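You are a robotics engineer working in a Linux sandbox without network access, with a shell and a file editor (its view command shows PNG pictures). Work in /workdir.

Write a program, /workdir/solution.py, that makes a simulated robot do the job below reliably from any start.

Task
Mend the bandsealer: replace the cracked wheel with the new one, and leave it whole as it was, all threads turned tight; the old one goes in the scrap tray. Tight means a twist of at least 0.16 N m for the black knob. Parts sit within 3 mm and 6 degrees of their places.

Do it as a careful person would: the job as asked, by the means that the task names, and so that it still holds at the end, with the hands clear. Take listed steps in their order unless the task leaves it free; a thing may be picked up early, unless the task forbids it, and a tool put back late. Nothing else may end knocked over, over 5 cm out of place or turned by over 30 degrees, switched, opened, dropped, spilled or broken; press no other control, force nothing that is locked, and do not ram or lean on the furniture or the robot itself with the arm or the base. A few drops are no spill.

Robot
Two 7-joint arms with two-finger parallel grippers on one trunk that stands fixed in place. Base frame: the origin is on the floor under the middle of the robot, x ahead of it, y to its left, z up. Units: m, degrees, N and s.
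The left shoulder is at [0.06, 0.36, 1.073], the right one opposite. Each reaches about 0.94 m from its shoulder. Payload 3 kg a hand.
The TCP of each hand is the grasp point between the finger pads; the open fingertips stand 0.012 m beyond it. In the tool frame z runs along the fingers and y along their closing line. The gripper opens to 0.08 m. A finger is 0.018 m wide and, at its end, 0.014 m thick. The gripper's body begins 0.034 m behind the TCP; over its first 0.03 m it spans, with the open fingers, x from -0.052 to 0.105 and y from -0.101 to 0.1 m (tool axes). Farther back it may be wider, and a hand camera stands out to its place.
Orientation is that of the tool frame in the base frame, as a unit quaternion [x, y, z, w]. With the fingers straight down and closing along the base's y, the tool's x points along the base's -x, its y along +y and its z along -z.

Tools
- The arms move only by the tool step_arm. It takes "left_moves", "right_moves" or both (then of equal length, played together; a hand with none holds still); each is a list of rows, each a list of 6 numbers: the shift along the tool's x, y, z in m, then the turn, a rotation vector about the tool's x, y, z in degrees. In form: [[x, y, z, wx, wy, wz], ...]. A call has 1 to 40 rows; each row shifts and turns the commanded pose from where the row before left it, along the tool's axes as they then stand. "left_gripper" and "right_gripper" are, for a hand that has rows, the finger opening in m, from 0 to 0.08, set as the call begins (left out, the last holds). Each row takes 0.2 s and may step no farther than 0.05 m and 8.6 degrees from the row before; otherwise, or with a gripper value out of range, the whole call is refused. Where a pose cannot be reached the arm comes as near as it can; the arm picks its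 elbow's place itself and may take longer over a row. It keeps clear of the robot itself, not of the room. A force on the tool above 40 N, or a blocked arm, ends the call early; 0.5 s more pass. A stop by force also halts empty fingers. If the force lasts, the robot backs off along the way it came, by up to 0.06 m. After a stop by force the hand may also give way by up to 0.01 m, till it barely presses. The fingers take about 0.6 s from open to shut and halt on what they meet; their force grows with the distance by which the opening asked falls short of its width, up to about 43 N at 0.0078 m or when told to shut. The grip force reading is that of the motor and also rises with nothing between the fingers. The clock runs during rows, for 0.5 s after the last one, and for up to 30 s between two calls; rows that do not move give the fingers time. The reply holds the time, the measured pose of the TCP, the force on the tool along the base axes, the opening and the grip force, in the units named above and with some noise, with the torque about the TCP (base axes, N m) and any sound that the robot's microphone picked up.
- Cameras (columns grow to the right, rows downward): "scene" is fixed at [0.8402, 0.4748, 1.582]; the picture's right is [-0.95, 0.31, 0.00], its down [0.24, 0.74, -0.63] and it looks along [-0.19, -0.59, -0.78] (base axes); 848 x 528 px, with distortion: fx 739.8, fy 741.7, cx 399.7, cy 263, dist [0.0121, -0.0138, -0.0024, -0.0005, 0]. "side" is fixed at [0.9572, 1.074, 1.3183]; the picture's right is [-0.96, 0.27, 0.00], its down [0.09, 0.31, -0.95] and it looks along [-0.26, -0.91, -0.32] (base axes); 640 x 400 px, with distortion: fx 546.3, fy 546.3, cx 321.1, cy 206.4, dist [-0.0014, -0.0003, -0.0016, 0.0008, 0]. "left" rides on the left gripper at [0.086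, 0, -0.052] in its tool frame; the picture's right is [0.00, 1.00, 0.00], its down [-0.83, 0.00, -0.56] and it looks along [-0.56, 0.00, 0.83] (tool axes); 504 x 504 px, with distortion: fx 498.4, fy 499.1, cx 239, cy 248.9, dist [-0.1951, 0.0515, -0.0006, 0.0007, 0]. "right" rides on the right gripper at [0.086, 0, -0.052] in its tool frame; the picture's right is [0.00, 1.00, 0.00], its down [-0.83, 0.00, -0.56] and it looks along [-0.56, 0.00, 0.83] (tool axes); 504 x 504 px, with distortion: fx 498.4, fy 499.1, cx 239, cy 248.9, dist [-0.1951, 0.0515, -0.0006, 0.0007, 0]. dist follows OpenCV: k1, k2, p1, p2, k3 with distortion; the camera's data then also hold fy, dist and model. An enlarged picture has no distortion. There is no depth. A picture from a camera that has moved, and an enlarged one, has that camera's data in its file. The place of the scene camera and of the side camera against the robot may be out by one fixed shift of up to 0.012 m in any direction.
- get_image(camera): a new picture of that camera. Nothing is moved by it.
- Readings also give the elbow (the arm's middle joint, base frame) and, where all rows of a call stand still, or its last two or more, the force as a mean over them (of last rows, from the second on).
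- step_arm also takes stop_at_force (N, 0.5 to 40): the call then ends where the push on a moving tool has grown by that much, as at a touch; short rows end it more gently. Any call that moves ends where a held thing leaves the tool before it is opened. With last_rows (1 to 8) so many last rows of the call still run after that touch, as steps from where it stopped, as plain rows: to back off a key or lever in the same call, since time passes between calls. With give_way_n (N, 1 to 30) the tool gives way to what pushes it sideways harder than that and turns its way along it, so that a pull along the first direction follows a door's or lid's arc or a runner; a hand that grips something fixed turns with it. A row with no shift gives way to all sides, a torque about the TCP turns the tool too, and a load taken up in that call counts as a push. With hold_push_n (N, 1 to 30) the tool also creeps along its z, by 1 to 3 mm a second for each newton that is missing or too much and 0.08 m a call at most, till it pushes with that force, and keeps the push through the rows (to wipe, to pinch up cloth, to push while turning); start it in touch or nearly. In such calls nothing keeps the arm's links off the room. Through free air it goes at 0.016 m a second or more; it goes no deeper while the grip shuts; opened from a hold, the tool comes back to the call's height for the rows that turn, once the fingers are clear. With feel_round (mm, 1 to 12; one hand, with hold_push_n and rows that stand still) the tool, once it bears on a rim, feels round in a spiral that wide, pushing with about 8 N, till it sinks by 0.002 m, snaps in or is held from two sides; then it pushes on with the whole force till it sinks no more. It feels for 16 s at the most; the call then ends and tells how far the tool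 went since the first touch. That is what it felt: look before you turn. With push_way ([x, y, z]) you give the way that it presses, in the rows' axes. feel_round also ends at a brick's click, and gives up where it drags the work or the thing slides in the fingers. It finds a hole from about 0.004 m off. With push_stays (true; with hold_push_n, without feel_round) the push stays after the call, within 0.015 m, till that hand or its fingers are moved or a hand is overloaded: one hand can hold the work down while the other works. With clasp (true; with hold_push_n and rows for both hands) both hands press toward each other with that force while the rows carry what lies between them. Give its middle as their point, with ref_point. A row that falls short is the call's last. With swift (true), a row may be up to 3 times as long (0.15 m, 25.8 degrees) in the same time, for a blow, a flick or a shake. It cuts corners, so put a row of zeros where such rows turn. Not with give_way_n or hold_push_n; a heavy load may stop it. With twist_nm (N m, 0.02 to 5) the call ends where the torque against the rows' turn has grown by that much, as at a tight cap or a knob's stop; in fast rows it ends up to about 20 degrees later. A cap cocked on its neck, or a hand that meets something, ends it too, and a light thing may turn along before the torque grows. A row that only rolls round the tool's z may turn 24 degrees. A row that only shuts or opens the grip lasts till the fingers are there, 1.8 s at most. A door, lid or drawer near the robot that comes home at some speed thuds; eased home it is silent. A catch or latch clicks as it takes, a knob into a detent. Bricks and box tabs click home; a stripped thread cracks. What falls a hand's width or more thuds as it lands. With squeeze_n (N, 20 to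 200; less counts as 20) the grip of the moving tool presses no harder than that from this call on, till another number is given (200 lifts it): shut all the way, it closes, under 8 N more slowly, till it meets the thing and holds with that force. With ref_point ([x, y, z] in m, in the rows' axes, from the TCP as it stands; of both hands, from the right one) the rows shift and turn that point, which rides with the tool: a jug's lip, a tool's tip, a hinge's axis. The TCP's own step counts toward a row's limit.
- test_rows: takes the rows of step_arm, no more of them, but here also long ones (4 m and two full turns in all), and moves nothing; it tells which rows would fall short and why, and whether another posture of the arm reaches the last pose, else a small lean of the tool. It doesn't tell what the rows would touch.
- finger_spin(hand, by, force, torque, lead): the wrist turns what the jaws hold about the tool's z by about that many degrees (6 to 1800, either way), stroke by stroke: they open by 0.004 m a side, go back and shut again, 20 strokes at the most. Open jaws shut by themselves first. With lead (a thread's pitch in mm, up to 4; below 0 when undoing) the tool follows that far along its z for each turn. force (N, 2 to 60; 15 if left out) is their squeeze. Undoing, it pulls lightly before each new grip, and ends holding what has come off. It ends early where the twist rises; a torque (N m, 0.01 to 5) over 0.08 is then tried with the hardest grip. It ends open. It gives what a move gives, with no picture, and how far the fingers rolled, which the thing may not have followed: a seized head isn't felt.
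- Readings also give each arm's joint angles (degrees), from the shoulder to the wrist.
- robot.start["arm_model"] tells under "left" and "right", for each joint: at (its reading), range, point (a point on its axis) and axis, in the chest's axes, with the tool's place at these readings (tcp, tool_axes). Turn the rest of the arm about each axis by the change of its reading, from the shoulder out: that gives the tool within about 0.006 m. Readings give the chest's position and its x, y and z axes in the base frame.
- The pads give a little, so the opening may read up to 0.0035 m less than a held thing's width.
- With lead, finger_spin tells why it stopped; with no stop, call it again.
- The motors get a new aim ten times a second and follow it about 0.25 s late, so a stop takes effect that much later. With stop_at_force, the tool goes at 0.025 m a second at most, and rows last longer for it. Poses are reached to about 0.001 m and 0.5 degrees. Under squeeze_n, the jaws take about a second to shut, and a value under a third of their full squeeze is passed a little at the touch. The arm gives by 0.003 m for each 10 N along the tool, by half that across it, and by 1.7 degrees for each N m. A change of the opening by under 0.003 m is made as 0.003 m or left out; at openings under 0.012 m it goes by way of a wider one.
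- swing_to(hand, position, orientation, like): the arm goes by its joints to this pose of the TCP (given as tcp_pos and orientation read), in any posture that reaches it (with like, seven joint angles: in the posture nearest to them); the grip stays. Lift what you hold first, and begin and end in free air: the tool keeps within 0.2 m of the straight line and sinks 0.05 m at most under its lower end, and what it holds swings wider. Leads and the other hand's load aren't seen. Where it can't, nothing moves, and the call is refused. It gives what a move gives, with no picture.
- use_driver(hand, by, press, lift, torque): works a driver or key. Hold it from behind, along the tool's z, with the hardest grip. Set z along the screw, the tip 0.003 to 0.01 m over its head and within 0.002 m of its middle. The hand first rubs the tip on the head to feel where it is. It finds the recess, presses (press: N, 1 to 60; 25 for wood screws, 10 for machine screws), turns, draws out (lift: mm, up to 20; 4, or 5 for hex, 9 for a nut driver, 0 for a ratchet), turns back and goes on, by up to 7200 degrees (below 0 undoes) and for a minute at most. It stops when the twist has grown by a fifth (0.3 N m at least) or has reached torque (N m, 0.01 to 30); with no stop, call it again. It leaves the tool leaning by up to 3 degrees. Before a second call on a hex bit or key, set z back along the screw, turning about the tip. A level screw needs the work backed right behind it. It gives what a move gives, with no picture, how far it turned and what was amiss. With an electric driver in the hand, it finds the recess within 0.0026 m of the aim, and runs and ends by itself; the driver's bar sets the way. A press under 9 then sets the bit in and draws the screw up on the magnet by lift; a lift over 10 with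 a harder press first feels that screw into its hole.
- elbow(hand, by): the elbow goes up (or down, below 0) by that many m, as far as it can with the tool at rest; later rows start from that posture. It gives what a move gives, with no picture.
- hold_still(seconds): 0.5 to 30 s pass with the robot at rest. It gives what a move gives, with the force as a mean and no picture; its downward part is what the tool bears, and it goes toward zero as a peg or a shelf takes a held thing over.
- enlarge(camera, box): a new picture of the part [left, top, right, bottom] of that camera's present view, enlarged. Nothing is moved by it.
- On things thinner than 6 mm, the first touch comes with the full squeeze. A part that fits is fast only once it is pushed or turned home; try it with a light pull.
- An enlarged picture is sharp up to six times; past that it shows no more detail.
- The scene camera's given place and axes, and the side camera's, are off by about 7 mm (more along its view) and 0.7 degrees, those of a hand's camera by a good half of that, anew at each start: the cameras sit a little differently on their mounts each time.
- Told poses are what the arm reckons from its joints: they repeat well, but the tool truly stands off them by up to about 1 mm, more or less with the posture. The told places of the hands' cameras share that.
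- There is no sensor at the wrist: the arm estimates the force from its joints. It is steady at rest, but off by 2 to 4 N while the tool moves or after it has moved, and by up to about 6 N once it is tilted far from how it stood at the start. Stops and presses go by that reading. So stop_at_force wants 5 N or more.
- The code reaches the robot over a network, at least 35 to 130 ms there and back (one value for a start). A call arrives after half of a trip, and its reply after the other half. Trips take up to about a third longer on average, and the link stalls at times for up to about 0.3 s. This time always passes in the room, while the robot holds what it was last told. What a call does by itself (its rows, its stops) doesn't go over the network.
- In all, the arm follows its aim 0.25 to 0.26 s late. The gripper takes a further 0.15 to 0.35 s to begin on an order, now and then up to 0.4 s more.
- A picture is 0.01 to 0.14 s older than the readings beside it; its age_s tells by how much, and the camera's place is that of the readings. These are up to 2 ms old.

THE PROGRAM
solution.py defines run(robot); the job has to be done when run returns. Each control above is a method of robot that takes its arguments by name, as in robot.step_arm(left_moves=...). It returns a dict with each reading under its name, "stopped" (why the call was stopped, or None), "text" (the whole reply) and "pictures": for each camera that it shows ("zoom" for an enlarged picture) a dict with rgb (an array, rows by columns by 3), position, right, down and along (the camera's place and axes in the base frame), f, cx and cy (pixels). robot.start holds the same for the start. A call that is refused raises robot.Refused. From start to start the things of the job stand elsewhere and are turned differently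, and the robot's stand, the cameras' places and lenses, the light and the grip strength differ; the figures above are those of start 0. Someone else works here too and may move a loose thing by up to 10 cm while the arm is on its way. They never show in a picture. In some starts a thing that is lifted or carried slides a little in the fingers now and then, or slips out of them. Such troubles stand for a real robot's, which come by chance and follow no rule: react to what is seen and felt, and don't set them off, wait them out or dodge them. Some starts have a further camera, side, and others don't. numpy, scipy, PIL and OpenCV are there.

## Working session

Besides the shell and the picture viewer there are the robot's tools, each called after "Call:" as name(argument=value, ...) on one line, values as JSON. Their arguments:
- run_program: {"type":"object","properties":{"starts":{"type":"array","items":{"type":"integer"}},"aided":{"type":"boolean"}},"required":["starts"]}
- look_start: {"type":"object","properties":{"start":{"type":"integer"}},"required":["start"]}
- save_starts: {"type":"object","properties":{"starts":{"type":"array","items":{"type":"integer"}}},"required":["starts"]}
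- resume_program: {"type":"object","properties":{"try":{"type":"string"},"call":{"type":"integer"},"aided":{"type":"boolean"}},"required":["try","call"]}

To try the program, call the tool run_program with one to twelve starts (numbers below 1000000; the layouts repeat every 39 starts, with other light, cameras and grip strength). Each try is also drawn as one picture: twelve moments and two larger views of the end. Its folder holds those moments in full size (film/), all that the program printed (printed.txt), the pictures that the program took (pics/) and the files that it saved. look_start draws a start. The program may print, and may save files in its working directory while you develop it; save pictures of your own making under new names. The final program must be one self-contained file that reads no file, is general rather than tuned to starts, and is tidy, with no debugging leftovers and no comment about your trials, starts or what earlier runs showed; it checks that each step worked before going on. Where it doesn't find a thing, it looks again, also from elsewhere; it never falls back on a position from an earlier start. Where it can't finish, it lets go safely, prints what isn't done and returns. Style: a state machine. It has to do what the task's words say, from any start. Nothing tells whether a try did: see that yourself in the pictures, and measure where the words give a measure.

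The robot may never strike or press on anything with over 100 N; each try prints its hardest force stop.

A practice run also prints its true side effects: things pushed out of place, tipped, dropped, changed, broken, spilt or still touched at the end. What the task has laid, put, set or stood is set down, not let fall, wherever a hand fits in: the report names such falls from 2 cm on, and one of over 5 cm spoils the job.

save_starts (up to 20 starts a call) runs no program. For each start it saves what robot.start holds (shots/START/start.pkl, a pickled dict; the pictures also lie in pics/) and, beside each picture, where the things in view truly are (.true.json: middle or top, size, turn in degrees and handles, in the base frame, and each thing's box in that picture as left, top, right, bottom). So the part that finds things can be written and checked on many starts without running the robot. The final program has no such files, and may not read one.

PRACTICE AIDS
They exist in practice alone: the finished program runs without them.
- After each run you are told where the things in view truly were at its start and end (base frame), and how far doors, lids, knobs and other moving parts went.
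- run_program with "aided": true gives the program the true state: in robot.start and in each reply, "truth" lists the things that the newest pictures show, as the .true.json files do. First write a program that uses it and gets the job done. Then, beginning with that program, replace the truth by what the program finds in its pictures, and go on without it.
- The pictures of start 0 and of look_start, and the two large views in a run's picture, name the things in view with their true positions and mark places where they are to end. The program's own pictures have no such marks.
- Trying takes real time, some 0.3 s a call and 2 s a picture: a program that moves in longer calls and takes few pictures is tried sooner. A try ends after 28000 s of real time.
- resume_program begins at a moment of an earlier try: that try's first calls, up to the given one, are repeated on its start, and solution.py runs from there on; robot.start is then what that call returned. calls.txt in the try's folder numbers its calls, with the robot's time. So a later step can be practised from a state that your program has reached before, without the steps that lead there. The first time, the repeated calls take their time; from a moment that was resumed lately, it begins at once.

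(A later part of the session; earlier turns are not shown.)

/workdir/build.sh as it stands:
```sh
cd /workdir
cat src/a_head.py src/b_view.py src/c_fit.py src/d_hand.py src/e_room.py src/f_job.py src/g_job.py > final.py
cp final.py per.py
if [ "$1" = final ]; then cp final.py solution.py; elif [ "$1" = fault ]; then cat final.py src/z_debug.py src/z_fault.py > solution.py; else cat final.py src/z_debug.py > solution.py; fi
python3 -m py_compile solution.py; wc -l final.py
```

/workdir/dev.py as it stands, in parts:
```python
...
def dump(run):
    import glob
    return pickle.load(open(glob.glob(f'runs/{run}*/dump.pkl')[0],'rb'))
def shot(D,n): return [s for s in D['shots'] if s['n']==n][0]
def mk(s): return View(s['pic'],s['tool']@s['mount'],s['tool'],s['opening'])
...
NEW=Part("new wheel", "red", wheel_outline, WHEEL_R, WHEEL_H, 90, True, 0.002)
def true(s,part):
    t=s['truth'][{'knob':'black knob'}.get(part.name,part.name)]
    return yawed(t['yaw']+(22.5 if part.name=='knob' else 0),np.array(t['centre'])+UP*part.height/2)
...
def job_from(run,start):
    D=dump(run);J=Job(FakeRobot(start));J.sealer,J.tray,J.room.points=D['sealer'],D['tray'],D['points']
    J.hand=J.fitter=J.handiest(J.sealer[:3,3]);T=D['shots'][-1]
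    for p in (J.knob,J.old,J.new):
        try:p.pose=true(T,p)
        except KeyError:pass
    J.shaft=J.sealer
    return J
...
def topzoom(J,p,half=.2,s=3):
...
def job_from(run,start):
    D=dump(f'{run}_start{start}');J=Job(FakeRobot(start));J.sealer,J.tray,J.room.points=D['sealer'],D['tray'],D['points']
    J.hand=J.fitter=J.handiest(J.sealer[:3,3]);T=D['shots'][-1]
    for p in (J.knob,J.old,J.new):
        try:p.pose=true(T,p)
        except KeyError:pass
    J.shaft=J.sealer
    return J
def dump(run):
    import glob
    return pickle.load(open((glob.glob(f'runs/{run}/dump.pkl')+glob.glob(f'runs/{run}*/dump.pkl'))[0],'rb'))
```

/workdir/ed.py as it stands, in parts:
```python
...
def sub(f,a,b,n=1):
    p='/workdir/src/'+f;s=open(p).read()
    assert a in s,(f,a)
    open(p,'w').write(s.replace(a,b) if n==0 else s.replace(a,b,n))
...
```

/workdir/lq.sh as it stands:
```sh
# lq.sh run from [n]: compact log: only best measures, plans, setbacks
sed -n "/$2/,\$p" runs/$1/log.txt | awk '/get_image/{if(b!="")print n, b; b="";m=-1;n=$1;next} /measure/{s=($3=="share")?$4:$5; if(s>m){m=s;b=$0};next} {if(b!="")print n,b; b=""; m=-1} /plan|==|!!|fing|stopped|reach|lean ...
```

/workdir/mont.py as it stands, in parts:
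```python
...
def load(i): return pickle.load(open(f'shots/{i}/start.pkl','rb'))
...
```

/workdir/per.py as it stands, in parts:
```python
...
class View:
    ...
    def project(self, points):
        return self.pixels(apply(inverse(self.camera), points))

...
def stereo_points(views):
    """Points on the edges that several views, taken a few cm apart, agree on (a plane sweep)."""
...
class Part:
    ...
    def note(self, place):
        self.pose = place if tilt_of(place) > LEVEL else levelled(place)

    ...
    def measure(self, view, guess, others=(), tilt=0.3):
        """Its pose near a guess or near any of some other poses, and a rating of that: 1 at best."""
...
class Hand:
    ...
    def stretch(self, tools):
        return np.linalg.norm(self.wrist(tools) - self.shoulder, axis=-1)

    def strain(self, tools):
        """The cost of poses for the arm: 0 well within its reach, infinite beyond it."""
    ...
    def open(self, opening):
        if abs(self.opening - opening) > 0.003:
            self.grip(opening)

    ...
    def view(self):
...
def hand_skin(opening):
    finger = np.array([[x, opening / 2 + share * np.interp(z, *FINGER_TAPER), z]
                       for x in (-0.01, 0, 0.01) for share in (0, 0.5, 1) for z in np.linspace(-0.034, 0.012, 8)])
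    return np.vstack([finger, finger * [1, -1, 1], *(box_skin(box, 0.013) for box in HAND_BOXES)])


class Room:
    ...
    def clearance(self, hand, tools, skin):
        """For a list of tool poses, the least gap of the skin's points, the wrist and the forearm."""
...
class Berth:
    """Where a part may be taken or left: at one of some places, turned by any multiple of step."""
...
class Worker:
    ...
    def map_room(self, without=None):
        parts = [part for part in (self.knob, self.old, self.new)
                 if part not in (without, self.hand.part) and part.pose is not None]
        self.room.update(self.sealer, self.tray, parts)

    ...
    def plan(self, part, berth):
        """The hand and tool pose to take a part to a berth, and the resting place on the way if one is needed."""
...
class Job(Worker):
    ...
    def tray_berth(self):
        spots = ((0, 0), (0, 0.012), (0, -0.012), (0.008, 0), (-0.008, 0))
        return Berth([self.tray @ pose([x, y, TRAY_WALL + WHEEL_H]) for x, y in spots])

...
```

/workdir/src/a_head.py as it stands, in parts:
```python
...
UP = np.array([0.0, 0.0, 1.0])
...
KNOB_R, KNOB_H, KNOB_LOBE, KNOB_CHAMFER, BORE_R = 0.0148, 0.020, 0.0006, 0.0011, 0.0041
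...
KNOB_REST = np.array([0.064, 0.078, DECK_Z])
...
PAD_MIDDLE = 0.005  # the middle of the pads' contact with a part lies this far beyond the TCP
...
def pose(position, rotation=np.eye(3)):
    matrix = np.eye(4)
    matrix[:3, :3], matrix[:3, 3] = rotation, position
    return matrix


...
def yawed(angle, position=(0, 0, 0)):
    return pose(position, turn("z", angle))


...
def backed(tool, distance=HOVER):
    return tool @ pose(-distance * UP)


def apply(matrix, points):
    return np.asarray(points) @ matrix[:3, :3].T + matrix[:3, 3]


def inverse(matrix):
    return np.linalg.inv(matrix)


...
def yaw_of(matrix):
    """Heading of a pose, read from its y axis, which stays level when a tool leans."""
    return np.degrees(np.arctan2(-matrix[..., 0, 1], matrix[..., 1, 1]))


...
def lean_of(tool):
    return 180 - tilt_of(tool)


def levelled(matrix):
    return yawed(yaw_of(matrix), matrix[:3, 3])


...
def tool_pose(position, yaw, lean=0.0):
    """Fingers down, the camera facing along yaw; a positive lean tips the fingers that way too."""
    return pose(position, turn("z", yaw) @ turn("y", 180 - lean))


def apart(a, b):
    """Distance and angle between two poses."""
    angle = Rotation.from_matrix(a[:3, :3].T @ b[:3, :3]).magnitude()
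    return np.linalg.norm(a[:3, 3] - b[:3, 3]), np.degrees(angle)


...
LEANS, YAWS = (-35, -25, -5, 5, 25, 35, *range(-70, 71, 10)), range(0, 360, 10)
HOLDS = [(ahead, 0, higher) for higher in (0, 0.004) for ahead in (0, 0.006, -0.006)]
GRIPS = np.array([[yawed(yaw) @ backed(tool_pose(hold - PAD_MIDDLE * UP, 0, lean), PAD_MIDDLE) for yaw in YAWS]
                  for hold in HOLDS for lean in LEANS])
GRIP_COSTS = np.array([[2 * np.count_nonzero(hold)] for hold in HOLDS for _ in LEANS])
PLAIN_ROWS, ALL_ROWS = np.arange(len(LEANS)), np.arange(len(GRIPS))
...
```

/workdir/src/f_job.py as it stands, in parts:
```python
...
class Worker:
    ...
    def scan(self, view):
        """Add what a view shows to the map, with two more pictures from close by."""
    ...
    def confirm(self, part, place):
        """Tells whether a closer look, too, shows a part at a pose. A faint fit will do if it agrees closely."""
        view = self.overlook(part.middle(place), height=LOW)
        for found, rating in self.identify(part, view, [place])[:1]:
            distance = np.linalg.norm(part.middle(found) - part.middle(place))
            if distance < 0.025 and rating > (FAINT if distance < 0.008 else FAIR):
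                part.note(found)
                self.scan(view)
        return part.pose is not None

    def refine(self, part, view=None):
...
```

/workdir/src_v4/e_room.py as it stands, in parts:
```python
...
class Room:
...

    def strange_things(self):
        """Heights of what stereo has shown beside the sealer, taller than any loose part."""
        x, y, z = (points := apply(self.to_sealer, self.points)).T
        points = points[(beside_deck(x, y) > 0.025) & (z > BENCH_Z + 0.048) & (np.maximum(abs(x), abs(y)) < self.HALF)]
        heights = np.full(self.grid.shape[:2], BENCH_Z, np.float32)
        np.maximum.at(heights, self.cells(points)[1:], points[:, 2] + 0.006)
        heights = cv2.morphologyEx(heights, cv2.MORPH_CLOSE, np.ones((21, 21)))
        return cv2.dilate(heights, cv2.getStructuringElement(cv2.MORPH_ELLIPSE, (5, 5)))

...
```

Call:
run_program(starts=[26,21,22,28,29,30,32,33,35,36,37,17], aided=true)

```text
start 26: the program ran to its end; ended at 443 s after 156 calls; force stops 0; side effects: none; picture: runs/020_start26/film.png
truly, at the start (base frame, m): new wheel middle [0.923, 0.259, 0.752], turned -105.0 degrees; black knob middle [0.588, 0.134, 0.846], turned -135.0 degrees; cracked wheel middle [0.588, 0.134, 0.824], turned -135.0 degrees; band scrap top [0.548, -0.071, 0.744], turned -155.0 degrees; band sealer leaflet middle [0.804, -0.118, 0.873], turned -141.0 degrees; scrap tray middle [0.548, -0.071, 0.755], turned -155.0 degrees
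truly, at the end (base frame, m): new wheel middle [0.923, 0.259, 0.752], turned -105.0 degrees; black knob middle [0.599, 0.032, 0.816], turned -62.0 degrees; cracked wheel middle [0.543, -0.078, 0.756], turned -116.0 degrees; band scrap top [0.549, -0.071, 0.744], turned -155.0 degrees
Could not put the new wheel on the shaft: the new wheel cannot be reached.
Could not put the new wheel on the shaft: the new wheel cannot be reached.
Could not put the new wheel on the shaft: the new wheel cannot be reached.
Could not put the new wheel on the shaft: the new wheel cannot be reached.
Could not put the new wheel on the shaft: the new wheel cannot be reached.
Not done: put the new wheel on the shaft; start the knob on its thread; turn the knob tight; check the work.
{'FIT_NEW': 6} END

start 21: the program ran to its end; ended at 688 s after 169 calls; force stops 0; side effects: none; picture: runs/020_start21/film.png
truly, at the start (base frame, m): new wheel middle [0.834, -0.367, 0.752], turned -75.0 degrees; black knob middle [0.56, -0.171, 0.846], turned 180.0 degrees; cracked wheel middle [0.56, -0.171, 0.824], turned -180.0 degrees; band scrap top [0.368, -0.24, 0.744], turned 160.0 degrees; band sealer leaflet middle [0.517, -0.536, 0.873], turned -173.0 degrees; scrap tray middle [0.368, -0.24, 0.755], turned 160.0 degrees
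truly, at the end (base frame, m): new wheel middle [0.56, -0.171, 0.824], turned 180.0 degrees; black knob middle [0.56, -0.171, 0.846], turned 7.0 degrees; cracked wheel middle [0.37, -0.243, 0.756], turned -111.0 degrees; band scrap top [0.368, -0.239, 0.744], turned 160.0 degrees; band sealer leaflet middle [0.517, -0.536, 0.873], turned -173.0 degrees
The new wheel is on, the knob is tight, and the cracked wheel lies in the scrap tray.
{} END

start 22: the program ran to its end; ended at 588 s after 146 calls; force stops 0; side effects: none; picture: runs/020_start22/film.png
truly, at the start (base frame, m): new wheel middle [0.832, 0.284, 0.752], turned 43.0 degrees; black knob middle [0.588, 0.134, 0.846], turned -135.0 degrees; cracked wheel middle [0.588, 0.134, 0.824], turned -135.0 degrees; band scrap top [0.489, -0.002, 0.744], turned -126.0 degrees; scrap tray middle [0.489, -0.002, 0.755], turned -126.0 degrees; band sealer leaflet middle [0.863, -0.04, 0.873], turned -138.0 degrees
truly, at the end (base frame, m): new wheel middle [0.588, 0.134, 0.824], turned 45.0 degrees; black knob middle [0.588, 0.134, 0.846], turned -39.0 degrees; cracked wheel middle [0.491, -0.002, 0.756], turned 114.0 degrees; band scrap top [0.49, -0.002, 0.744], turned -126.0 degrees
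The new wheel is on, the knob is tight, and the cracked wheel lies in the scrap tray.
{} END

start 28: the program ran to its end; ended at 593 s after 149 calls; force stops 0; side effects: none; picture: runs/020_start28/film.png
truly, at the start (base frame, m): new wheel middle [0.807, 0.175, 0.752], turned 18.0 degrees; black knob middle [0.552, 0.169, 0.846], turned -135.0 degrees; cracked wheel middle [0.552, 0.169, 0.824], turned -135.0 degrees; band scrap top [0.5, -0.029, 0.744], turned -146.0 degrees; band sealer leaflet middle [0.753, -0.118, 0.873], turned -134.0 degrees; scrap tray middle [0.5, -0.029, 0.755], turned -146.0 degrees
truly, at the end (base frame, m): new wheel middle [0.552, 0.169, 0.824], turned 45.0 degrees; black knob middle [0.552, 0.169, 0.846], turned -31.0 degrees; cracked wheel middle [0.509, -0.031, 0.756], turned -117.0 degrees; band scrap top [0.5, -0.029, 0.744], turned -146.0 degrees
The new wheel is on, the knob is tight, and the cracked wheel lies in the scrap tray.
{} END

start 29: the program ran to its end; ended at 605 s after 144 calls; force stops 0; side effects: none; picture: runs/020_start29/film.png
truly, at the start (base frame, m): new wheel middle [0.518, -0.412, 0.752], turned -82.0 degrees; black knob middle [0.51, -0.271, 0.846], turned 180.0 degrees; cracked wheel middle [0.51, -0.271, 0.824], turned -180.0 degrees; band scrap top [0.375, -0.422, 0.744], turned -174.0 degrees; scrap tray middle [0.375, -0.422, 0.755], turned -174.0 degrees; band sealer leaflet middle [0.51, -0.646, 0.873], turned 179.0 degrees
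truly, at the end (base frame, m): new wheel middle [0.51, -0.271, 0.824], turned 90.0 degrees; black knob middle [0.51, -0.271, 0.846], turned -163.0 degrees; cracked wheel middle [0.382, -0.428, 0.756], turned -114.0 degrees; band scrap top [0.375, -0.422, 0.744], turned -174.0 degrees; band sealer leaflet middle [0.51, -0.646, 0.873], turned 179.0 degrees; scrap tray middle [0.375, -0.422, 0.755], turned -174.0 degrees
The new wheel is on, the knob is tight, and the cracked wheel lies in the scrap tray.
{} END

start 30: the program ran to its end; ended at 611 s after 164 calls; force stops 0; side effects: none; picture: runs/020_start30/film.png
truly, at the start (base frame, m): new wheel middle [0.89, 0.139, 0.752], turned 47.0 degrees; black knob middle [0.588, 0.134, 0.846], turned -135.0 degrees; cracked wheel middle [0.588, 0.134, 0.824], turned -135.0 degrees; band scrap top [0.486, -0.082, 0.744], turned -128.0 degrees; band sealer leaflet middle [0.813, -0.189, 0.873], turned -129.0 degrees; scrap tray middle [0.486, -0.082, 0.755], turned -128.0 degrees
truly, at the end (base frame, m): new wheel middle [0.587, 0.134, 0.824], turned 44.0 degrees; black knob middle [0.588, 0.134, 0.846], turned -58.0 degrees; cracked wheel middle [0.487, -0.084, 0.756], turned 151.0 degrees; band scrap top [0.486, -0.082, 0.744], turned -128.0 degrees
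The new wheel is on, the knob is tight, and the cracked wheel lies in the scrap tray.
{} END

start 32: the program ran to its end; ended at 625 s after 147 calls; force stops 0; side effects: none; picture: runs/020_start32/film.png
truly, at the start (base frame, m): new wheel middle [0.745, 0.066, 0.752], turned -19.0 degrees; black knob middle [0.658, 0.204, 0.846], turned -135.0 degrees; cracked wheel middle [0.658, 0.204, 0.824], turned -135.0 degrees; band scrap top [0.552, 0.046, 0.744], turned -123.0 degrees
truly, at the end (base frame, m): new wheel middle [0.659, 0.204, 0.824], turned 136.0 degrees; black knob middle [0.658, 0.204, 0.846], turned -16.0 degrees; cracked wheel middle [0.555, 0.044, 0.756], turned 147.0 degrees; band scrap top [0.552, 0.045, 0.744], turned -123.0 degrees
The new wheel is on, the knob is tight, and the cracked wheel lies in the scrap tray.
{} END

start 33: the program ran to its end; ended at 573 s after 144 calls; force stops 0; side effects: none; picture: runs/020_start33/film.png
truly, at the start (base frame, m): new wheel middle [0.685, 0.182, 0.752], turned 139.0 degrees; black knob middle [0.658, 0.063, 0.846], turned -135.0 degrees; cracked wheel middle [0.658, 0.063, 0.824], turned -135.0 degrees; band scrap top [0.598, -0.124, 0.744], turned -157.0 degrees; scrap tray middle [0.598, -0.124, 0.755], turned -157.0 degrees; band sealer leaflet middle [0.891, -0.262, 0.873], turned -135.0 degrees
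truly, at the end (base frame, m): new wheel middle [0.658, 0.063, 0.824], turned 135.0 degrees; black knob middle [0.658, 0.063, 0.846], turned -123.0 degrees; cracked wheel middle [0.591, -0.131, 0.756], turned -116.0 degrees; band scrap top [0.598, -0.125, 0.744], turned -157.0 degrees
The new wheel is on, the knob is tight, and the cracked wheel lies in the scrap tray.
{} END

start 35: the program ran to its end; ended at 613 s after 151 calls; force stops 0; side effects: none; picture: runs/020_start35/film.png
truly, at the start (base frame, m): new wheel middle [0.853, -0.397, 0.752], turned 46.0 degrees; black knob middle [0.56, -0.171, 0.846], turned 180.0 degrees; cracked wheel middle [0.56, -0.171, 0.824], turned -180.0 degrees; band scrap top [0.42, -0.312, 0.744], turned -154.0 degrees; band sealer leaflet middle [0.513, -0.526, 0.873], turned 178.0 degrees; scrap tray middle [0.42, -0.312, 0.755], turned -154.0 degrees
truly, at the end (base frame, m): new wheel middle [0.56, -0.171, 0.824], turned 1.0 degrees; black knob middle [0.56, -0.171, 0.846], turned -48.0 degrees; cracked wheel middle [0.421, -0.314, 0.756], turned -63.0 degrees; band scrap top [0.42, -0.312, 0.744], turned -154.0 degrees; band sealer leaflet middle [0.513, -0.526, 0.873], turned 178.0 degrees; scrap tray middle [0.42, -0.312, 0.755], turned -154.0 degrees
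The new wheel is on, the knob is tight, and the cracked wheel lies in the scrap tray.
{} END

start 36: the program ran to its end; ended at 638 s after 170 calls; force stops 0; side effects: none; picture: runs/020_start36/film.png
truly, at the start (base frame, m): new wheel middle [0.797, 0.28, 0.752], turned 141.0 degrees; black knob middle [0.588, 0.205, 0.846], turned -135.0 degrees; cracked wheel middle [0.588, 0.205, 0.824], turned -135.0 degrees; band scrap top [0.503, -0.011, 0.744], turned -122.0 degrees; scrap tray middle [0.503, -0.011, 0.755], turned -122.0 degrees; band sealer leaflet middle [0.853, 0.077, 0.873], turned -141.0 degrees
truly, at the end (base frame, m): new wheel middle [0.587, 0.204, 0.824], turned -45.0 degrees; black knob middle [0.588, 0.205, 0.846], turned -29.0 degrees; cracked wheel middle [0.509, -0.004, 0.756], turned 137.0 degrees; band scrap top [0.503, -0.011, 0.744], turned -122.0 degrees
Could not put the new wheel on the shaft: the new wheel slipped out of the fingers.
The new wheel is on, the knob is tight, and the cracked wheel lies in the scrap tray.
{'FIT_NEW': 2} END

start 37: the program ran to its end; ended at 611 s after 149 calls; force stops 0; side effects: none; picture: runs/020_start37/film.png
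truly, at the start (base frame, m): new wheel middle [0.799, -0.354, 0.752], turned -125.0 degrees; black knob middle [0.56, -0.321, 0.846], turned 180.0 degrees; cracked wheel middle [0.56, -0.321, 0.824], turned -180.0 degrees; band scrap top [0.4, -0.458, 0.744], turned -159.0 degrees; band sealer leaflet middle [0.534, -0.657, 0.873], turned -178.0 degrees; scrap tray middle [0.4, -0.458, 0.755], turned -159.0 degrees
truly, at the end (base frame, m): new wheel middle [0.56, -0.321, 0.824], turned 0.0 degrees; black knob middle [0.56, -0.321, 0.846], turned -147.0 degrees; cracked wheel middle [0.408, -0.461, 0.756], turned -109.0 degrees; band scrap top [0.4, -0.458, 0.744], turned -159.0 degrees; scrap tray middle [0.4, -0.458, 0.755], turned -159.0 degrees; band sealer leaflet middle [0.534, -0.657, 0.873], turned -178.0 degrees
The new wheel is on, the knob is tight, and the cracked wheel lies in the scrap tray.
{} END

start 17: the program ran to its end; ended at 652 s after 186 calls; force stops 0; side effects: none; picture: runs/020_start17/film.png
truly, at the start (base frame, m): new wheel middle [0.806, 0.232, 0.752], turned 142.0 degrees; black knob middle [0.588, 0.205, 0.846], turned -135.0 degrees; cracked wheel middle [0.588, 0.205, 0.824], turned -135.0 degrees; band scrap top [0.495, 0.02, 0.744], turned -109.0 degrees; scrap tray middle [0.495, 0.02, 0.755], turned -109.0 degrees; band sealer leaflet middle [0.875, 0.05, 0.873], turned -134.0 degrees
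truly, at the end (base frame, m): new wheel middle [0.588, 0.205, 0.824], turned 136.0 degrees; black knob middle [0.588, 0.205, 0.846], turned -127.0 degrees; cracked wheel middle [0.495, 0.021, 0.756], turned 90.0 degrees; band scrap top [0.496, 0.02, 0.744], turned -109.0 degrees
Could not put the new wheel on the shaft: the new wheel slipped out of the fingers.
The new wheel is on, the knob is tight, and the cracked wheel lies in the scrap tray.
{'FIT_NEW': 2} END
```

```bash
cd /workdir && sh lq.sh 020_start26 "== fit_new" 14; cat t22.py; grep -n "measure new" runs/020_start26/log.txt | head -5; python3 - <<'EOF'
from dev import *
D=dump('020_start26');print([(s['n'],s['state']) for s in D['shots']])
EOF
```

```text
== fit_new cpu 37
!! setback the new wheel cannot be reached
== recover cpu 41
== fit_new cpu 41
93  new wheel share 1.00 d 0.54 tilt 1.0 err [5.7 1.9 -0.1] yaw -0.7 tt 0
99  new wheel share 1.00 d 0.39 tilt 0.8 err [4.6 0.6 0.8] yaw -1.8 tt 0
!! setback the new wheel cannot be reached
== recover cpu 50
== fit_new cpu 50
107  new wheel share 1.00 d 0.54 tilt 0.8 err [5.8 1.1 0.8] yaw -0.3 tt 0
113  new wheel share 1.00 d 0.38 tilt 0.8 err [4.1 0.9 1.4] yaw -2.1 tt 0
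!! setback the new wheel cannot be reached
== recover cpu 61
== fit_new cpu 61
from dev import *
import sys
J=job_from('017',26)
D=dump('017_start26')
J.new.pose=true(shot(D,23),NEW); J.knob.pose=J.sealer@pose(KNOB_REST+KNOB_H*UP);J.old.pose=J.tray_berth().places[0]
im=topzoom(J,J.new.pose[:3,3],half=.25,s=3)
T=[cv2.resize(np.asarray(shot(D,n)['pic']['rgb'],np.uint8)[...,::-1],(375,375)) for n in (17,23)]
cv2.imwrite('v/a.jpg',np.hstack([im,np.vstack(T)]))
print(apply(inverse(J.sealer),J.new.pose[:3,3]))
J.map_room(without=J.new)
h=J.hands[0]
tools=(backed(J.new.pose,.002)@GRIPS).reshape(-1,4,4)
st=np.max([h.strain(p) for p in (tools,backed(tools))],0)
ok=np.isfinite(st)
skin=hand_skin(.067)
gap=np.min([J.room.clearance(h,backed(tools[ok],b),skin) for b in (0,.015,.035,.06)],0)
idx=np.where(ok)[0][np.argsort(-gap)[:15]]
for i,g in zip(idx,np.sort(gap)[::-1]):
    r,c=divmod(i,36);T=tools[i]
    pts=apply(T,skin);gs=J.room.gap(pts)
    print(HOLDS[r//len(LEANS)],LEANS[r%len(LEANS)],'yaw %.0f'%yaw_of(T),'gap %.3f strain %.1f'%(g,st[i]),'skin',gs.min(),skin[gs.argmin()].round(3))
print('yaw x lean: skin/arm/strain')
for ahead,higher in ((0,0),(-.006,0),(0.006,0),(0.006,.004)):
  print('hold',ahead,higher)
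  for yaw in range(5,66,5):
    o='%4d'%yaw
    for lean in (15,20,25,30,35,40,45,50):
        T=yawed(yaw,J.new.pose[:3,3]-.002*UP)@tool_pose([ahead,0,higher],0,lean)
        TT=np.array([backed(T,b) for b in (0,.015,.035,.06)])
        sk=J.room.gap(skin@TT[:,:3,:3].transpose(0,2,1)+TT[:,None,:3,3]).min()
        ar=J.room.clearance(h,TT,np.array([[0,0,-.3]])).min()
        o+=' | %2.0f %3.0f %4.1f'%(sk*1000,ar*1000,max(h.strain(T),h.strain(backed(T))))
    print(o)
22:   measure new wheel share 1.00 d 0.51 moved [2.1, 1.3, 4.9, 0.5, -0.9, -15.4] tilt 1.0 err [5.3, 0.9, -0.1] yaw -0.4 truetilt 0
23:   measure new wheel share 0.04 d 0.47 moved [-23.1, -10.0, 18.5, -0.1, 0.1, -22.5] tilt 0.1 err [-44.1, -18.5, 13.5] yaw -7.5 truetilt 0
30:   measure new wheel share 1.00 d 0.37 moved [-0.8, 0.1, 1.1, 0.2, 0.2, -0.3] tilt 1.0 err [4.5, 1.3, 1.0] yaw -0.6 truetilt 0
125:   measure new wheel share 1.00 d 0.54 moved [7.1, 2.6, 0.1, 0.5, -0.8, -15.8] tilt 1.0 err [5.7, 1.9, -0.1] yaw -0.7 truetilt 0
126:   measure new wheel share 0.04 d 0.52 moved [-5.3, -0.9, -3.3, 0.1, -0.1, -29.1] tilt 0.2 err [-29.0, -13.7, -3.4] yaw -14.1 truetilt 0
[(7, 'SURVEY'), (9, 'SURVEY'), (11, 'SURVEY'), (13, 'SURVEY'), (17, 'SURVEY'), (19, 'SURVEY'), (21, 'SURVEY'), (23, 'SURVEY'), (25, 'SURVEY'), (27, 'SURVEY'), (31, 'SURVEY'), (33, 'SURVEY'), (35, 'SURVEY'), (37, 'SURVEY'), (40, 'UNSCREW'), (45, 'UNSCREW'), (50, 'UNSCREW'), (55, 'UNSCREW'), (62, 'PARK_KNOB'), (68, 'PARK_KNOB'), (71, 'PULL_OLD'), (75, 'PULL_OLD'), (81, 'SCRAP_OLD'), (82, 'SCRAP_OLD'), (88, 'SCRAP_OLD'), (93, 'FIT_NEW'), (95, 'FIT_NEW'), (97, 'FIT_NEW'), (99, 'FIT_NEW'), (101, 'FIT_NEW'), (103, 'FIT_NEW'), (107, 'FIT_NEW'), (109, 'FIT_NEW'), (111, 'FIT_NEW'), (113, 'FIT_NEW'), (115, 'FIT_NEW'), (117, 'FIT_NEW'), (121, 'FIT_NEW'),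 (123, 'FIT_NEW'), (125, 'FIT_NEW'), (129, 'FIT_NEW'), (131, 'FIT_NEW'), (133, 'FIT_NEW'), (135, 'FIT_NEW'), (137, 'FIT_NEW'), (139, 'FIT_NEW'), (143, 'FIT_NEW'), (145, 'FIT_NEW'), (147, 'FIT_NEW'), (149, 'FIT_NEW'), (151, 'FIT_NEW'), (153, 'FIT_NEW')]
```

```bash
cd /workdir && export OMP_NUM_THREADS=1 && cat > t22.py <<'EOF'
from dev import *
import sys
J=job_from('020',26)
D=dump('020_start26')
J.new.pose=true(shot(D,23),NEW); J.knob.pose=J.sealer@pose(KNOB_REST+KNOB_H*UP);J.old.pose=J.tray_berth().places[0]
# only survey points
V=lambda *ns:[mk(shot(D,n)) for n in ns]
P=[stereo_points(V(*ns)) for ns in ((9,11,13),(17,19,21),(23,25,27),(31,33,35))]
J.room.points=np.vstack(P)
im=topzoom(J,J.new.pose[:3,3],half=.25,s=3)
T=[cv2.resize(np.asarray(shot(D,n)['pic']['rgb'],np.uint8)[...,::-1],(375,375)) for n in (17,23,9,31)]
cv2.imwrite('v/a.jpg',np.hstack([im,np.vstack(T[:2]),np.vstack(T[2:])]))
print(apply(inverse(J.sealer),J.new.pose[:3,3]))
pickle.dump(P,open('p26.pkl','wb'))
for err in ([0,0,0],[.0045,.0013,.001]):
  J.new.pose=pose(err)@true(shot(D,23),NEW)
  J.map_room(without=J.new)
  h=J.hands[0]
  tools=(backed(J.new.pose,.002)@GRIPS).reshape(-1,4,4)
  st=np.max([h.strain(p) for p in (tools,backed(tools))],0)
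  ok=np.isfinite(st)
  skin=hand_skin(.067)
  gap=np.min([J.room.clearance(h,backed(tools[ok],b),skin) for b in (0,.015,.035,.06)],0)
  idx=np.where(ok)[0][np.argsort(-gap)[:6]]
  for i,g in zip(idx,np.sort(gap)[::-1]):
    r,c=divmod(i,36);T=tools[i]
    pts=apply(T,skin);gs=J.room.gap(pts)
    print(HOLDS[r//len(LEANS)],LEANS[r%len(LEANS)],'yaw %.0f'%yaw_of(T),'gap %.3f strain %.1f stretch %.3f'%(g,st[i],h.stretch(T)),'skin',gs.min(),skin[gs.argmin()].round(3))
J.new.pose=true(shot(D,23),NEW)
print('yaw x lean: skin/arm/stretch')
for ahead,higher in ((0,0),(0.006,.004)):
  print('hold',ahead,higher)
  for yaw in range(-25,66,10):
    o='%4d'%yaw
    for lean in (10,15,20,25,30,35,40,50,60):
        T=yawed(yaw,J.new.pose[:3,3]-.002*UP)@backed(tool_pose(np.array([ahead,0,higher])-PAD_MIDDLE*UP,0,lean),PAD_MIDDLE)
        TT=np.array([backed(T,b) for b in (0,.015,.035,.06)])
        sk=J.room.gap(skin@TT[:,:3,:3].transpose(0,2,1)+TT[:,None,:3,3]).min()
        ar=J.room.clearance(h,TT,np.array([[0,0,-.3]])).min()
        o+=' | %2.0f %3.0f %3.0f'%(sk*1000,ar*1000,1000*h.stretch(T))
    print(o)
EOF
python3 t22.py
```

```text
[-0.33  0.15 -0.07]
(-0.006, 0, 0.004) 30 yaw 25 gap 0.008 strain 2.6 stretch 0.714 skin 0.008 [-0.01  0.03  0.01]
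(-0.006, 0, 0.004) 30 yaw 15 gap 0.004 strain 2.1 stretch 0.708 skin 0.004 [-0.01  0.03  0.01]
(-0.006, 0, 0) 30 yaw 15 gap 0.004 strain 2.2 stretch 0.709 skin 0.004 [-0.01  0.03  0.01]
(0, 0, 0) 50 yaw -35 gap 0.000 strain 1.5 stretch 0.699 skin 0.0 [-0.01  0.03 -0.03]
(0, 0, 0) -30 yaw 155 gap 0.000 strain 5.8 stretch 0.712 skin 0.0 [-0.01 -0.03 -0.01]
(0, 0, 0) -35 yaw 155 gap 0.000 strain 5.3 stretch 0.706 skin 0.0 [-0.01 -0.03 -0.  ]
(0, 0, 0) -35 yaw 155 gap 0.000 strain 5.6 stretch 0.709 skin 0.0 [-0.01 -0.03 -0.01]
(0, 0, 0) -35 yaw 165 gap 0.000 strain 4.3 stretch 0.707 skin 0.0 [-0.01 -0.03 -0.  ]
(0, 0, 0) 35 yaw -15 gap 0.000 strain 2.0 stretch 0.707 skin 0.0 [-0.01  0.03 -0.03]
(0, 0, 0) 35 yaw -25 gap 0.000 strain 2.2 stretch 0.709 skin 0.0 [-0.01  0.03 -0.03]
(-0.006, 0, 0.004) -40 yaw 155 gap 0.000 strain 5.6 stretch 0.709 skin 0.0 [-0.01 -0.03 -0.02]
(-0.006, 0, 0.004) 30 yaw -25 gap 0.000 strain 2.2 stretch 0.710 skin 0.0 [-0.01  0.03 -0.03]
yaw x lean: skin/arm/stretch
hold 0 0
 -25 |  0 -13 757 |  0  -3 744 |  0   8 732 |  0  19 721 |  0  31 712 |  0  41 706 |  0   7 700 |  0 -34 695 |  0 -43 696
 -15 |  0 -10 756 |  0   1 742 |  0  12 729 |  0  24 719 |  0  35 710 |  0  18 703 |  0 -36 698 |  0 -54 695 |  0 -62 700
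  -5 |  0  -7 755 |  0   3 741 |  0  16 729 |  0  28 718 |  0  39 709 |  0 -14 702 |  0 -46 698 |  0 -62 695 |  0 -62 702
   5 |  0  -5 756 |  0   6 742 |  0  18 730 |  0  30 719 |  0  28 710 |  0 -34 704 |  0 -58 699 |  0 -62 695 |  0 -50 698
  15 |  0  -2 758 |  0   9 744 |  0  23 733 |  0  34 722 |  0  22 714 |  0 -40 707 |  0 -62 702 |  0 -62 696 |  0 -62 695
  25 |  0  -1 760 |  0  12 748 |  0  25 737 |  4  38 728 |  4  22 720 |  0 -32 713 |  0 -62 708 |  0 -62 701 |  0 -62 698
  35 |  0  -2 764 |  0  13 753 |  2  25 744 |  6  37 735 |  9  40 728 |  0 -12 722 |  0 -60 717 |  0 -62 710 |  0 -62 707
  45 |  0  -2 768 |  0  12 759 |  2  24 751 |  8  38 745 | 12  50 739 |  0  26 734 |  0 -16 730 |  0 -48 725 |  0 -62 723
  55 |  0  -2 773 |  0  12 766 |  0  24 761 |  4  36 756 |  4  48 752 |  0  60 748 |  0  26 746 |  0 -20 744 |  0 -62 744
  65 |  0  -2 778 |  0  11 774 |  0  24 771 |  0  36 769 |  0  45 767 |  0  58 766 |  0  55 765 |  0  10 766 |  0 -36 770
hold 0.006 0.004
 -25 |  0 -17 762 |  0  -7 748 |  0   4 736 |  0  13 726 |  0  25 717 |  0  35 710 |  0  20 705 |  0 -32 699 |  0 -42 699
 -15 |  0 -15 761 |  0  -4 747 |  0   8 734 |  0  19 723 |  0  29 714 |  0  34 707 |  0 -22 703 |  0 -52 699 |  0 -62 704
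  -5 |  0 -11 761 |  0  -1 746 |  0  10 734 |  0  21 723 |  0  34 714 |  0   0 707 |  0 -42 702 |  0 -58 700 |  0 -62 706
   5 |  0 -10 761 |  0   1 747 |  0  13 735 |  0  25 724 |  0  34 715 |  0 -18 708 |  0 -48 703 |  0 -62 699 |  0 -54 702
  15 |  0  -9 763 |  0   5 749 |  0  16 737 |  0  29 727 |  0  38 718 |  0 -22 711 |  0 -50 706 |  0 -62 700 |  0 -62 699
  25 |  0  -7 765 |  0   5 752 |  0  19 741 |  0  31 732 |  0  40 724 |  0 -16 717 |  0 -56 711 |  0 -62 704 |  0 -62 701
  35 |  0  -8 767 |  0   6 757 |  0  19 747 |  0  31 739 |  4  44 731 |  4   3 725 |  0 -46 720 |  0 -62 713 |  0 -62 710
  45 |  0  -8 771 |  0   6 762 |  0  18 754 |  2  32 747 |  6  44 741 |  6  38 736 |  0  -8 732 |  0 -48 727 |  0 -62 725
  55 |  0  -8 775 |  0   6 768 |  0  18 762 |  0  30 757 |  2  43 753 |  0  54 750 |  0  38 747 |  0 -20 745 |  0 -62 745
  65 |  0  -8 779 |  0   4 775 |  0  17 772 |  0  30 769 |  0  42 767 |  0  52 766 |  0  58 765 |  0   8 766 |  0 -38 770
```

View /workdir/v/a.jpg

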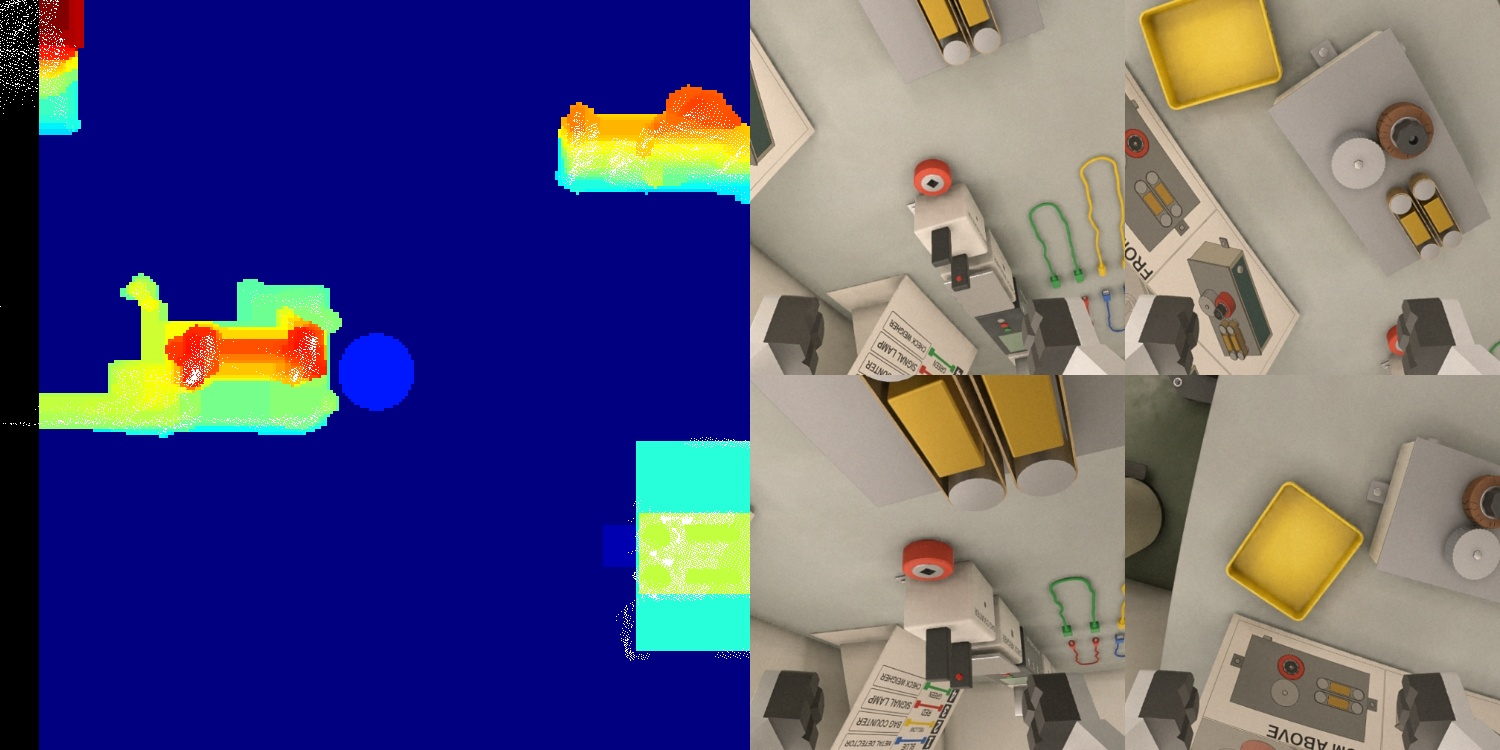

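```bash
cd /workdir && export OMP_NUM_THREADS=1 && cat > e7.py <<'EOF'
from ed import *
sub('a_head.py','for ahead in (0, 0.006, -0.006)]','for ahead in (0, 0.006, -0.006, 0.012, -0.012)]')
sub('a_head.py','[[2 * np.count_nonzero(hold)] for hold','[[(np.linalg.norm(hold) / 0.004) ** 2] for hold')
EOF
python3 e7.py && sh build.sh && cat > t30.py <<'EOF'
from dev import *
import time
J=job_from('020',26);D=dump('020_start26');P=pickle.load(open('p26.pkl','rb'))
J.knob.pose=J.sealer@pose(KNOB_REST+KNOB_H*UP);J.old.pose=J.tray_berth().places[0]
for pts in (np.vstack(P),D['points']):
  J.room.points=pts
  for err in ([0,0,0],[.0045,.0013,.001],[.007,.003,0],[.007,-.003,0]):
    J.new.pose=g=pose(err)@true(shot(D,23),NEW);t=time.time()
    try:
        h,tool,rest=J.plan(J.new,Berth([J.sealer],90,lean=22))
        print(err,h.name,'yaw %.0f lean %.0f'%(yaw_of(tool),lean_of(tool)),(yawed(-yaw_of(tool))[:3,:3]@(tool[:3,3]-g[:3,3])*1000).round(),'gap',J.room.clearance(h,tool[None],hand_skin(.067)),'stretch %.3f'%h.stretch(tool),rest and apply(inverse(J.sealer),rest.places[0][:3,3]),'%.1fs'%(time.time()-t))
    except Setback as e: print(err,e)
EOF
python3 t30.py
```

```text
1475 final.py
[0, 0, 0] left yaw 25 lean 30 [-8. -0.  1.] gap [0.01] stretch 0.714 [-0.22 -0.05 -0.07] 3.0s
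[0.0045, 0.0013, 0.001] left yaw 25 lean 30 [-15.   0.  -3.] gap [0.01] stretch 0.714 [-0.22 -0.05 -0.07] 2.3s
[0.007, 0.003, 0] left yaw 15 lean 30 [-15.  -0.  -3.] gap [0.] stretch 0.709 [-0.22 -0.05 -0.07] 2.3s
[0.007, -0.003, 0] left yaw 15 lean 30 [-15.  -0.  -3.] gap [0.] stretch 0.710 [-0.22 -0.05 -0.07] 2.9s
[0, 0, 0] the new wheel cannot be reached
[0.0045, 0.0013, 0.001] the new wheel cannot be reached
[0.007, 0.003, 0] the new wheel cannot be reached
[0.007, -0.003, 0] the new wheel cannot be reached
```

```bash
cd /workdir && export OMP_NUM_THREADS=1 && cat > t31.py <<'EOF'
from dev import *
J=job_from('020',26);D=dump('020_start26')
J.new.pose=true(shot(D,23),NEW)
V=lambda *ns:[mk(shot(D,n)) for n in ns]
T=[]
for ns in ((17,19,21),(23,25,27),(93,95,97),(99,101,103),(107,109,111),(113,115,117),(121,123,125),(129,131,133)):
    J.room.points=stereo_points(V(*ns));im=topzoom(J,J.new.pose[:3,3],half=.12,s=3).copy();cv2.putText(im,str(ns),(3,14),0,.5,(255,255,255));T.append(im)
cv2.imwrite('v/a.jpg',np.vstack([np.hstack(T[:4]),np.hstack(T[4:])]))
EOF
python3 t31.py
```

```text
(no output)
```

View /workdir/v/a.jpg

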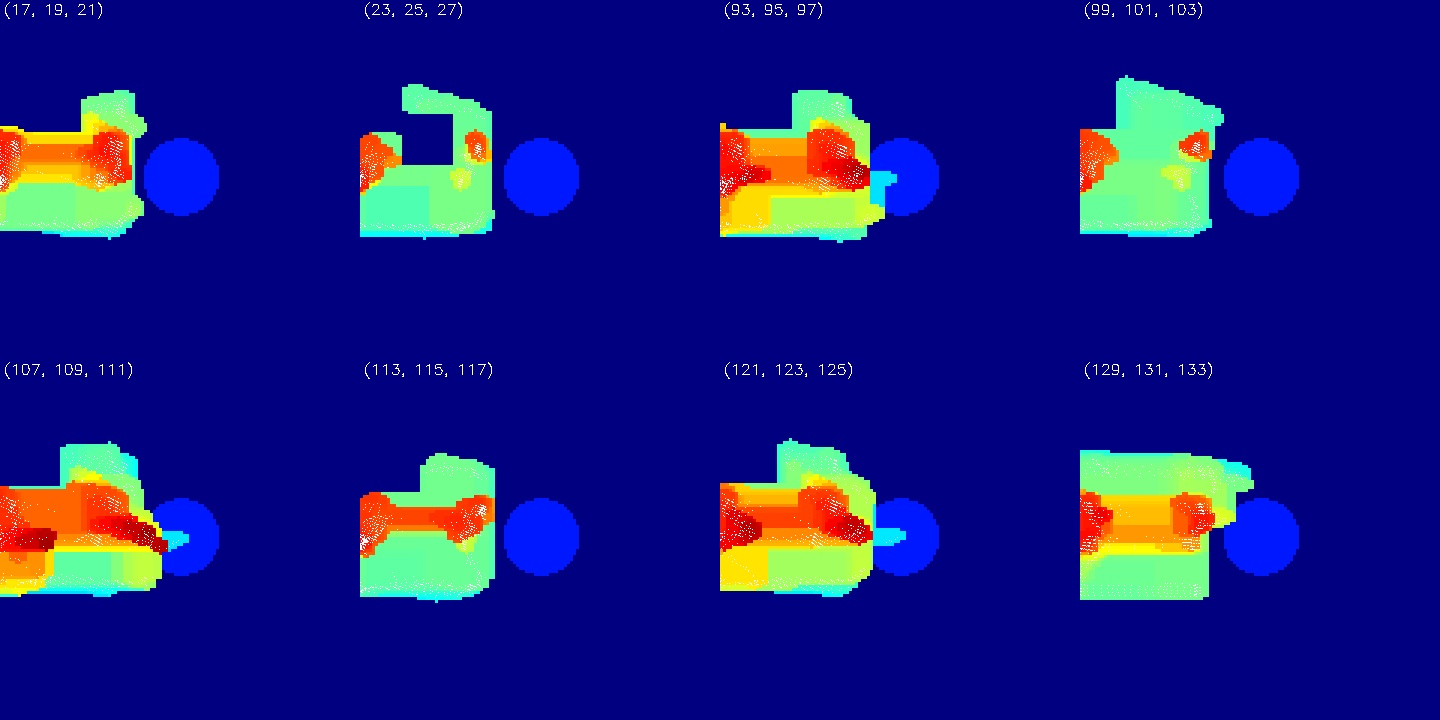

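```bash
cd /workdir && export OMP_NUM_THREADS=1 && cat > e7.py <<'EOF'
from ed import *
sub('e_room.py','''    def strange_things(self):''','''    def forget(self, view, point):
        """Drop the points round a place that a closer view shows; from afar, stereo smears their depth."""
        near = np.linalg.norm(self.points - point, axis=1) < 0.15
        shown = (abs(view.project(self.points) / view.size - 0.5) < 0.35).all(1)
        self.points = self.points[~(near & shown)]

    def strange_things(self):''')
sub('f_job.py','''                part.note(found)
                self.scan(view)
''','''                part.note(found)
                self.room.forget(view, found[:3, 3])
                self.scan(view)
''')
EOF
python3 e7.py && sh build.sh && cat > t32.py <<'EOF'
from dev import *
import sys,re
for a in sys.argv[1:]:
    r,st=a.split('_');J=job_from(r,int(st));D=dump(f'{r}_start{st}')
    S=[s for s in D['shots'] if s['state']=='SURVEY'];G=[];i=0
    while i+2<len(S):
        if S[i+1]['n']==S[i]['n']+2 and S[i+2]['n']==S[i]['n']+4 and apart(S[i]['tool'],S[i+1]['tool'])[1]<2 and .03<apart(S[i]['tool'],S[i+1]['tool'])[0]<.05: G.append([mk(s) for s in S[i:i+3]]);i+=3
        else:i+=1
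    g=true([s for s in S if 'new wheel' in s['truth']][-1],NEW)
    near=min(G,key=lambda vs:apart(vs[0].camera,g)[0]+ (abs(vs[0].project(g[:3,3])-250).max()>60))
    F,rt=NEW.measure(near[0],g);F=levelled(F)
    P=[stereo_points(vs) for vs in G];old=np.vstack(P)
    J.room.points=np.zeros((0,3))
    for vs,p in zip(G,P):
        if vs is near: J.room.forget(vs[0],F[:3,3])
        J.room.points=np.vstack([J.room.points,p])
    new=J.room.points
    J.knob.pose=J.sealer@pose(KNOB_REST+KNOB_H*UP);J.old.pose=J.tray_berth().places[0];o=a
    for pts in (old,new):
        J.room.points=pts;J.new.pose=F
        try:
            h,tool,rest=J.plan(J.new,Berth([J.sealer],90,lean=22));gs=[]
            for q in (old,new):
                J.room.points=q;J.map_room(without=J.new);gs.append(round(1000*J.room.clearance(h,np.array([backed(tool,b) for b in (0,.015,.035,.06)]),hand_skin(.067)).min()))
            o+=' | %s y%.0f l%.0f off%.0f %s %s'%(h.name[0],yaw_of(tool),lean_of(tool),1000*np.linalg.norm((tool-F)[:2,3]),gs,'rest' if rest else '')
        except Setback as e: o+=' | none'
    print(o,flush=True)
EOF
ls -d runs/017* runs/018* runs/016* | tr '\n' ' '; (python3 t32.py 020_26 017_26 018_26 019_26 017_10 017_34 017_7 020_30 > o0 2>&1 & python3 t32.py 020_21 020_35 020_37 020_22 020_36 018_11 019_23 020_17 020_28 > o1 2>&1; wait); cat o0 o1
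```

```text
1482 final.py
runs/016_start10 runs/016_start14 runs/016_start20 runs/016_start23 runs/016_start26 runs/016_start27 runs/016_start31 runs/016_start34 runs/016_start38 runs/016_start42 runs/016_start5 runs/016_start7 runs/017_start0 runs/017_start10 runs/017_start14 runs/017_start20 runs/017_start26 runs/017_start27 runs/017_start31 runs/017_start34 runs/017_start38 runs/017_start42 runs/017_start5 runs/017_start7 runs/018_start1 runs/018_start11 runs/018_start12 runs/018_start13 runs/018_start2 runs/018_start26 runs/018_start3 runs/018_start4 runs/018_start6 runs/018_start7 runs/018_start8 runs/018_start9 020_26 | l y24 l30 off14 [10, 15] rest | l y24 l30 off14 [10, 15] rest
017_26 | l y25 l30 off15 [13, 14] rest | l y5 l30 off3 [0, 9] rest
018_26 | l y15 l30 off8 [11, 14] rest | l y5 l30 off2 [0, 10] rest
019_26 | l y15 l30 off8 [4, 10] rest | l y15 l30 off8 [4, 10] rest
017_10 | l y-172 l40 off9 [15, 15] rest | l y-172 l40 off9 [15, 15] rest
017_34 | l y-8 l20 off2 [20, 20] rest | l y-8 l20 off2 [20, 20] rest
017_7 | l y-12 l25 off2 [11, 19] rest | l y-12 l25 off2 [11, 19] rest
020_30 | l y-33 l25 off2 [21, 21] rest | l y-33 l25 off2 [21, 21] rest
020_21 | r y45 l5 off0 [22, 22]  | r y45 l5 off0 [22, 22] 
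020_35 | r y-4 l20 off2 [16, 16]  | r y-4 l20 off2 [16, 16] 
020_37 | r y175 l5 off0 [24, 24]  | r y175 l5 off0 [24, 24] 
020_22 | l y-17 l10 off1 [20, 20]  | l y-17 l10 off1 [20, 20] 
020_36 | l y-129 l10 off1 [10, 10]  | l y-129 l10 off1 [10, 10] 
018_11 | l y-9 l20 off2 [18, 18]  | l y-9 l20 off2 [18, 18] 
019_23 | l y-4 l20 off2 [24, 24]  | l y-4 l20 off2 [24, 24] 
020_17 | l y-49 l5 off0 [10, 10]  | l y-49 l5 off0 [10, 10] 
020_28 | l y-53 l10 off1 [22, 22]  | l y-53 l10 off1 [22, 22] 
```

```bash
cd /workdir && export OMP_NUM_THREADS=1 && sed -e 's/^    print(o,flush=True)/    for q in (old,new):\n        J.room.points=q;J.new.pose=F;im=topzoom(J,F[:3,3],half=.12,s=3).copy();c=apply(J.room.to_sealer,F[:3,3])\n        for p in apply(J.room.to_sealer@tool,hand_skin(.067)[:144]): u=((p-c)[:2]+.12)*1500;cv2.circle(im,(int(u[0]),360-int(u[1])),1,(0,0,0))\n        T.append(im)\n    T.append(cv2.resize(near[0].rgb.astype(np.uint8)[...,::-1],(360,360)))/' -e 's/^import sys,re/import sys;T=[]/' t32.py > t33.py && echo "cv2.imwrite('v/a.jpg',np.vstack([np.hstack(T[i:i+3]) for i in range(0,len(T),3)]))" >> t33.py && python3 t33.py 017_26 018_26
```

```text
(no output)
```

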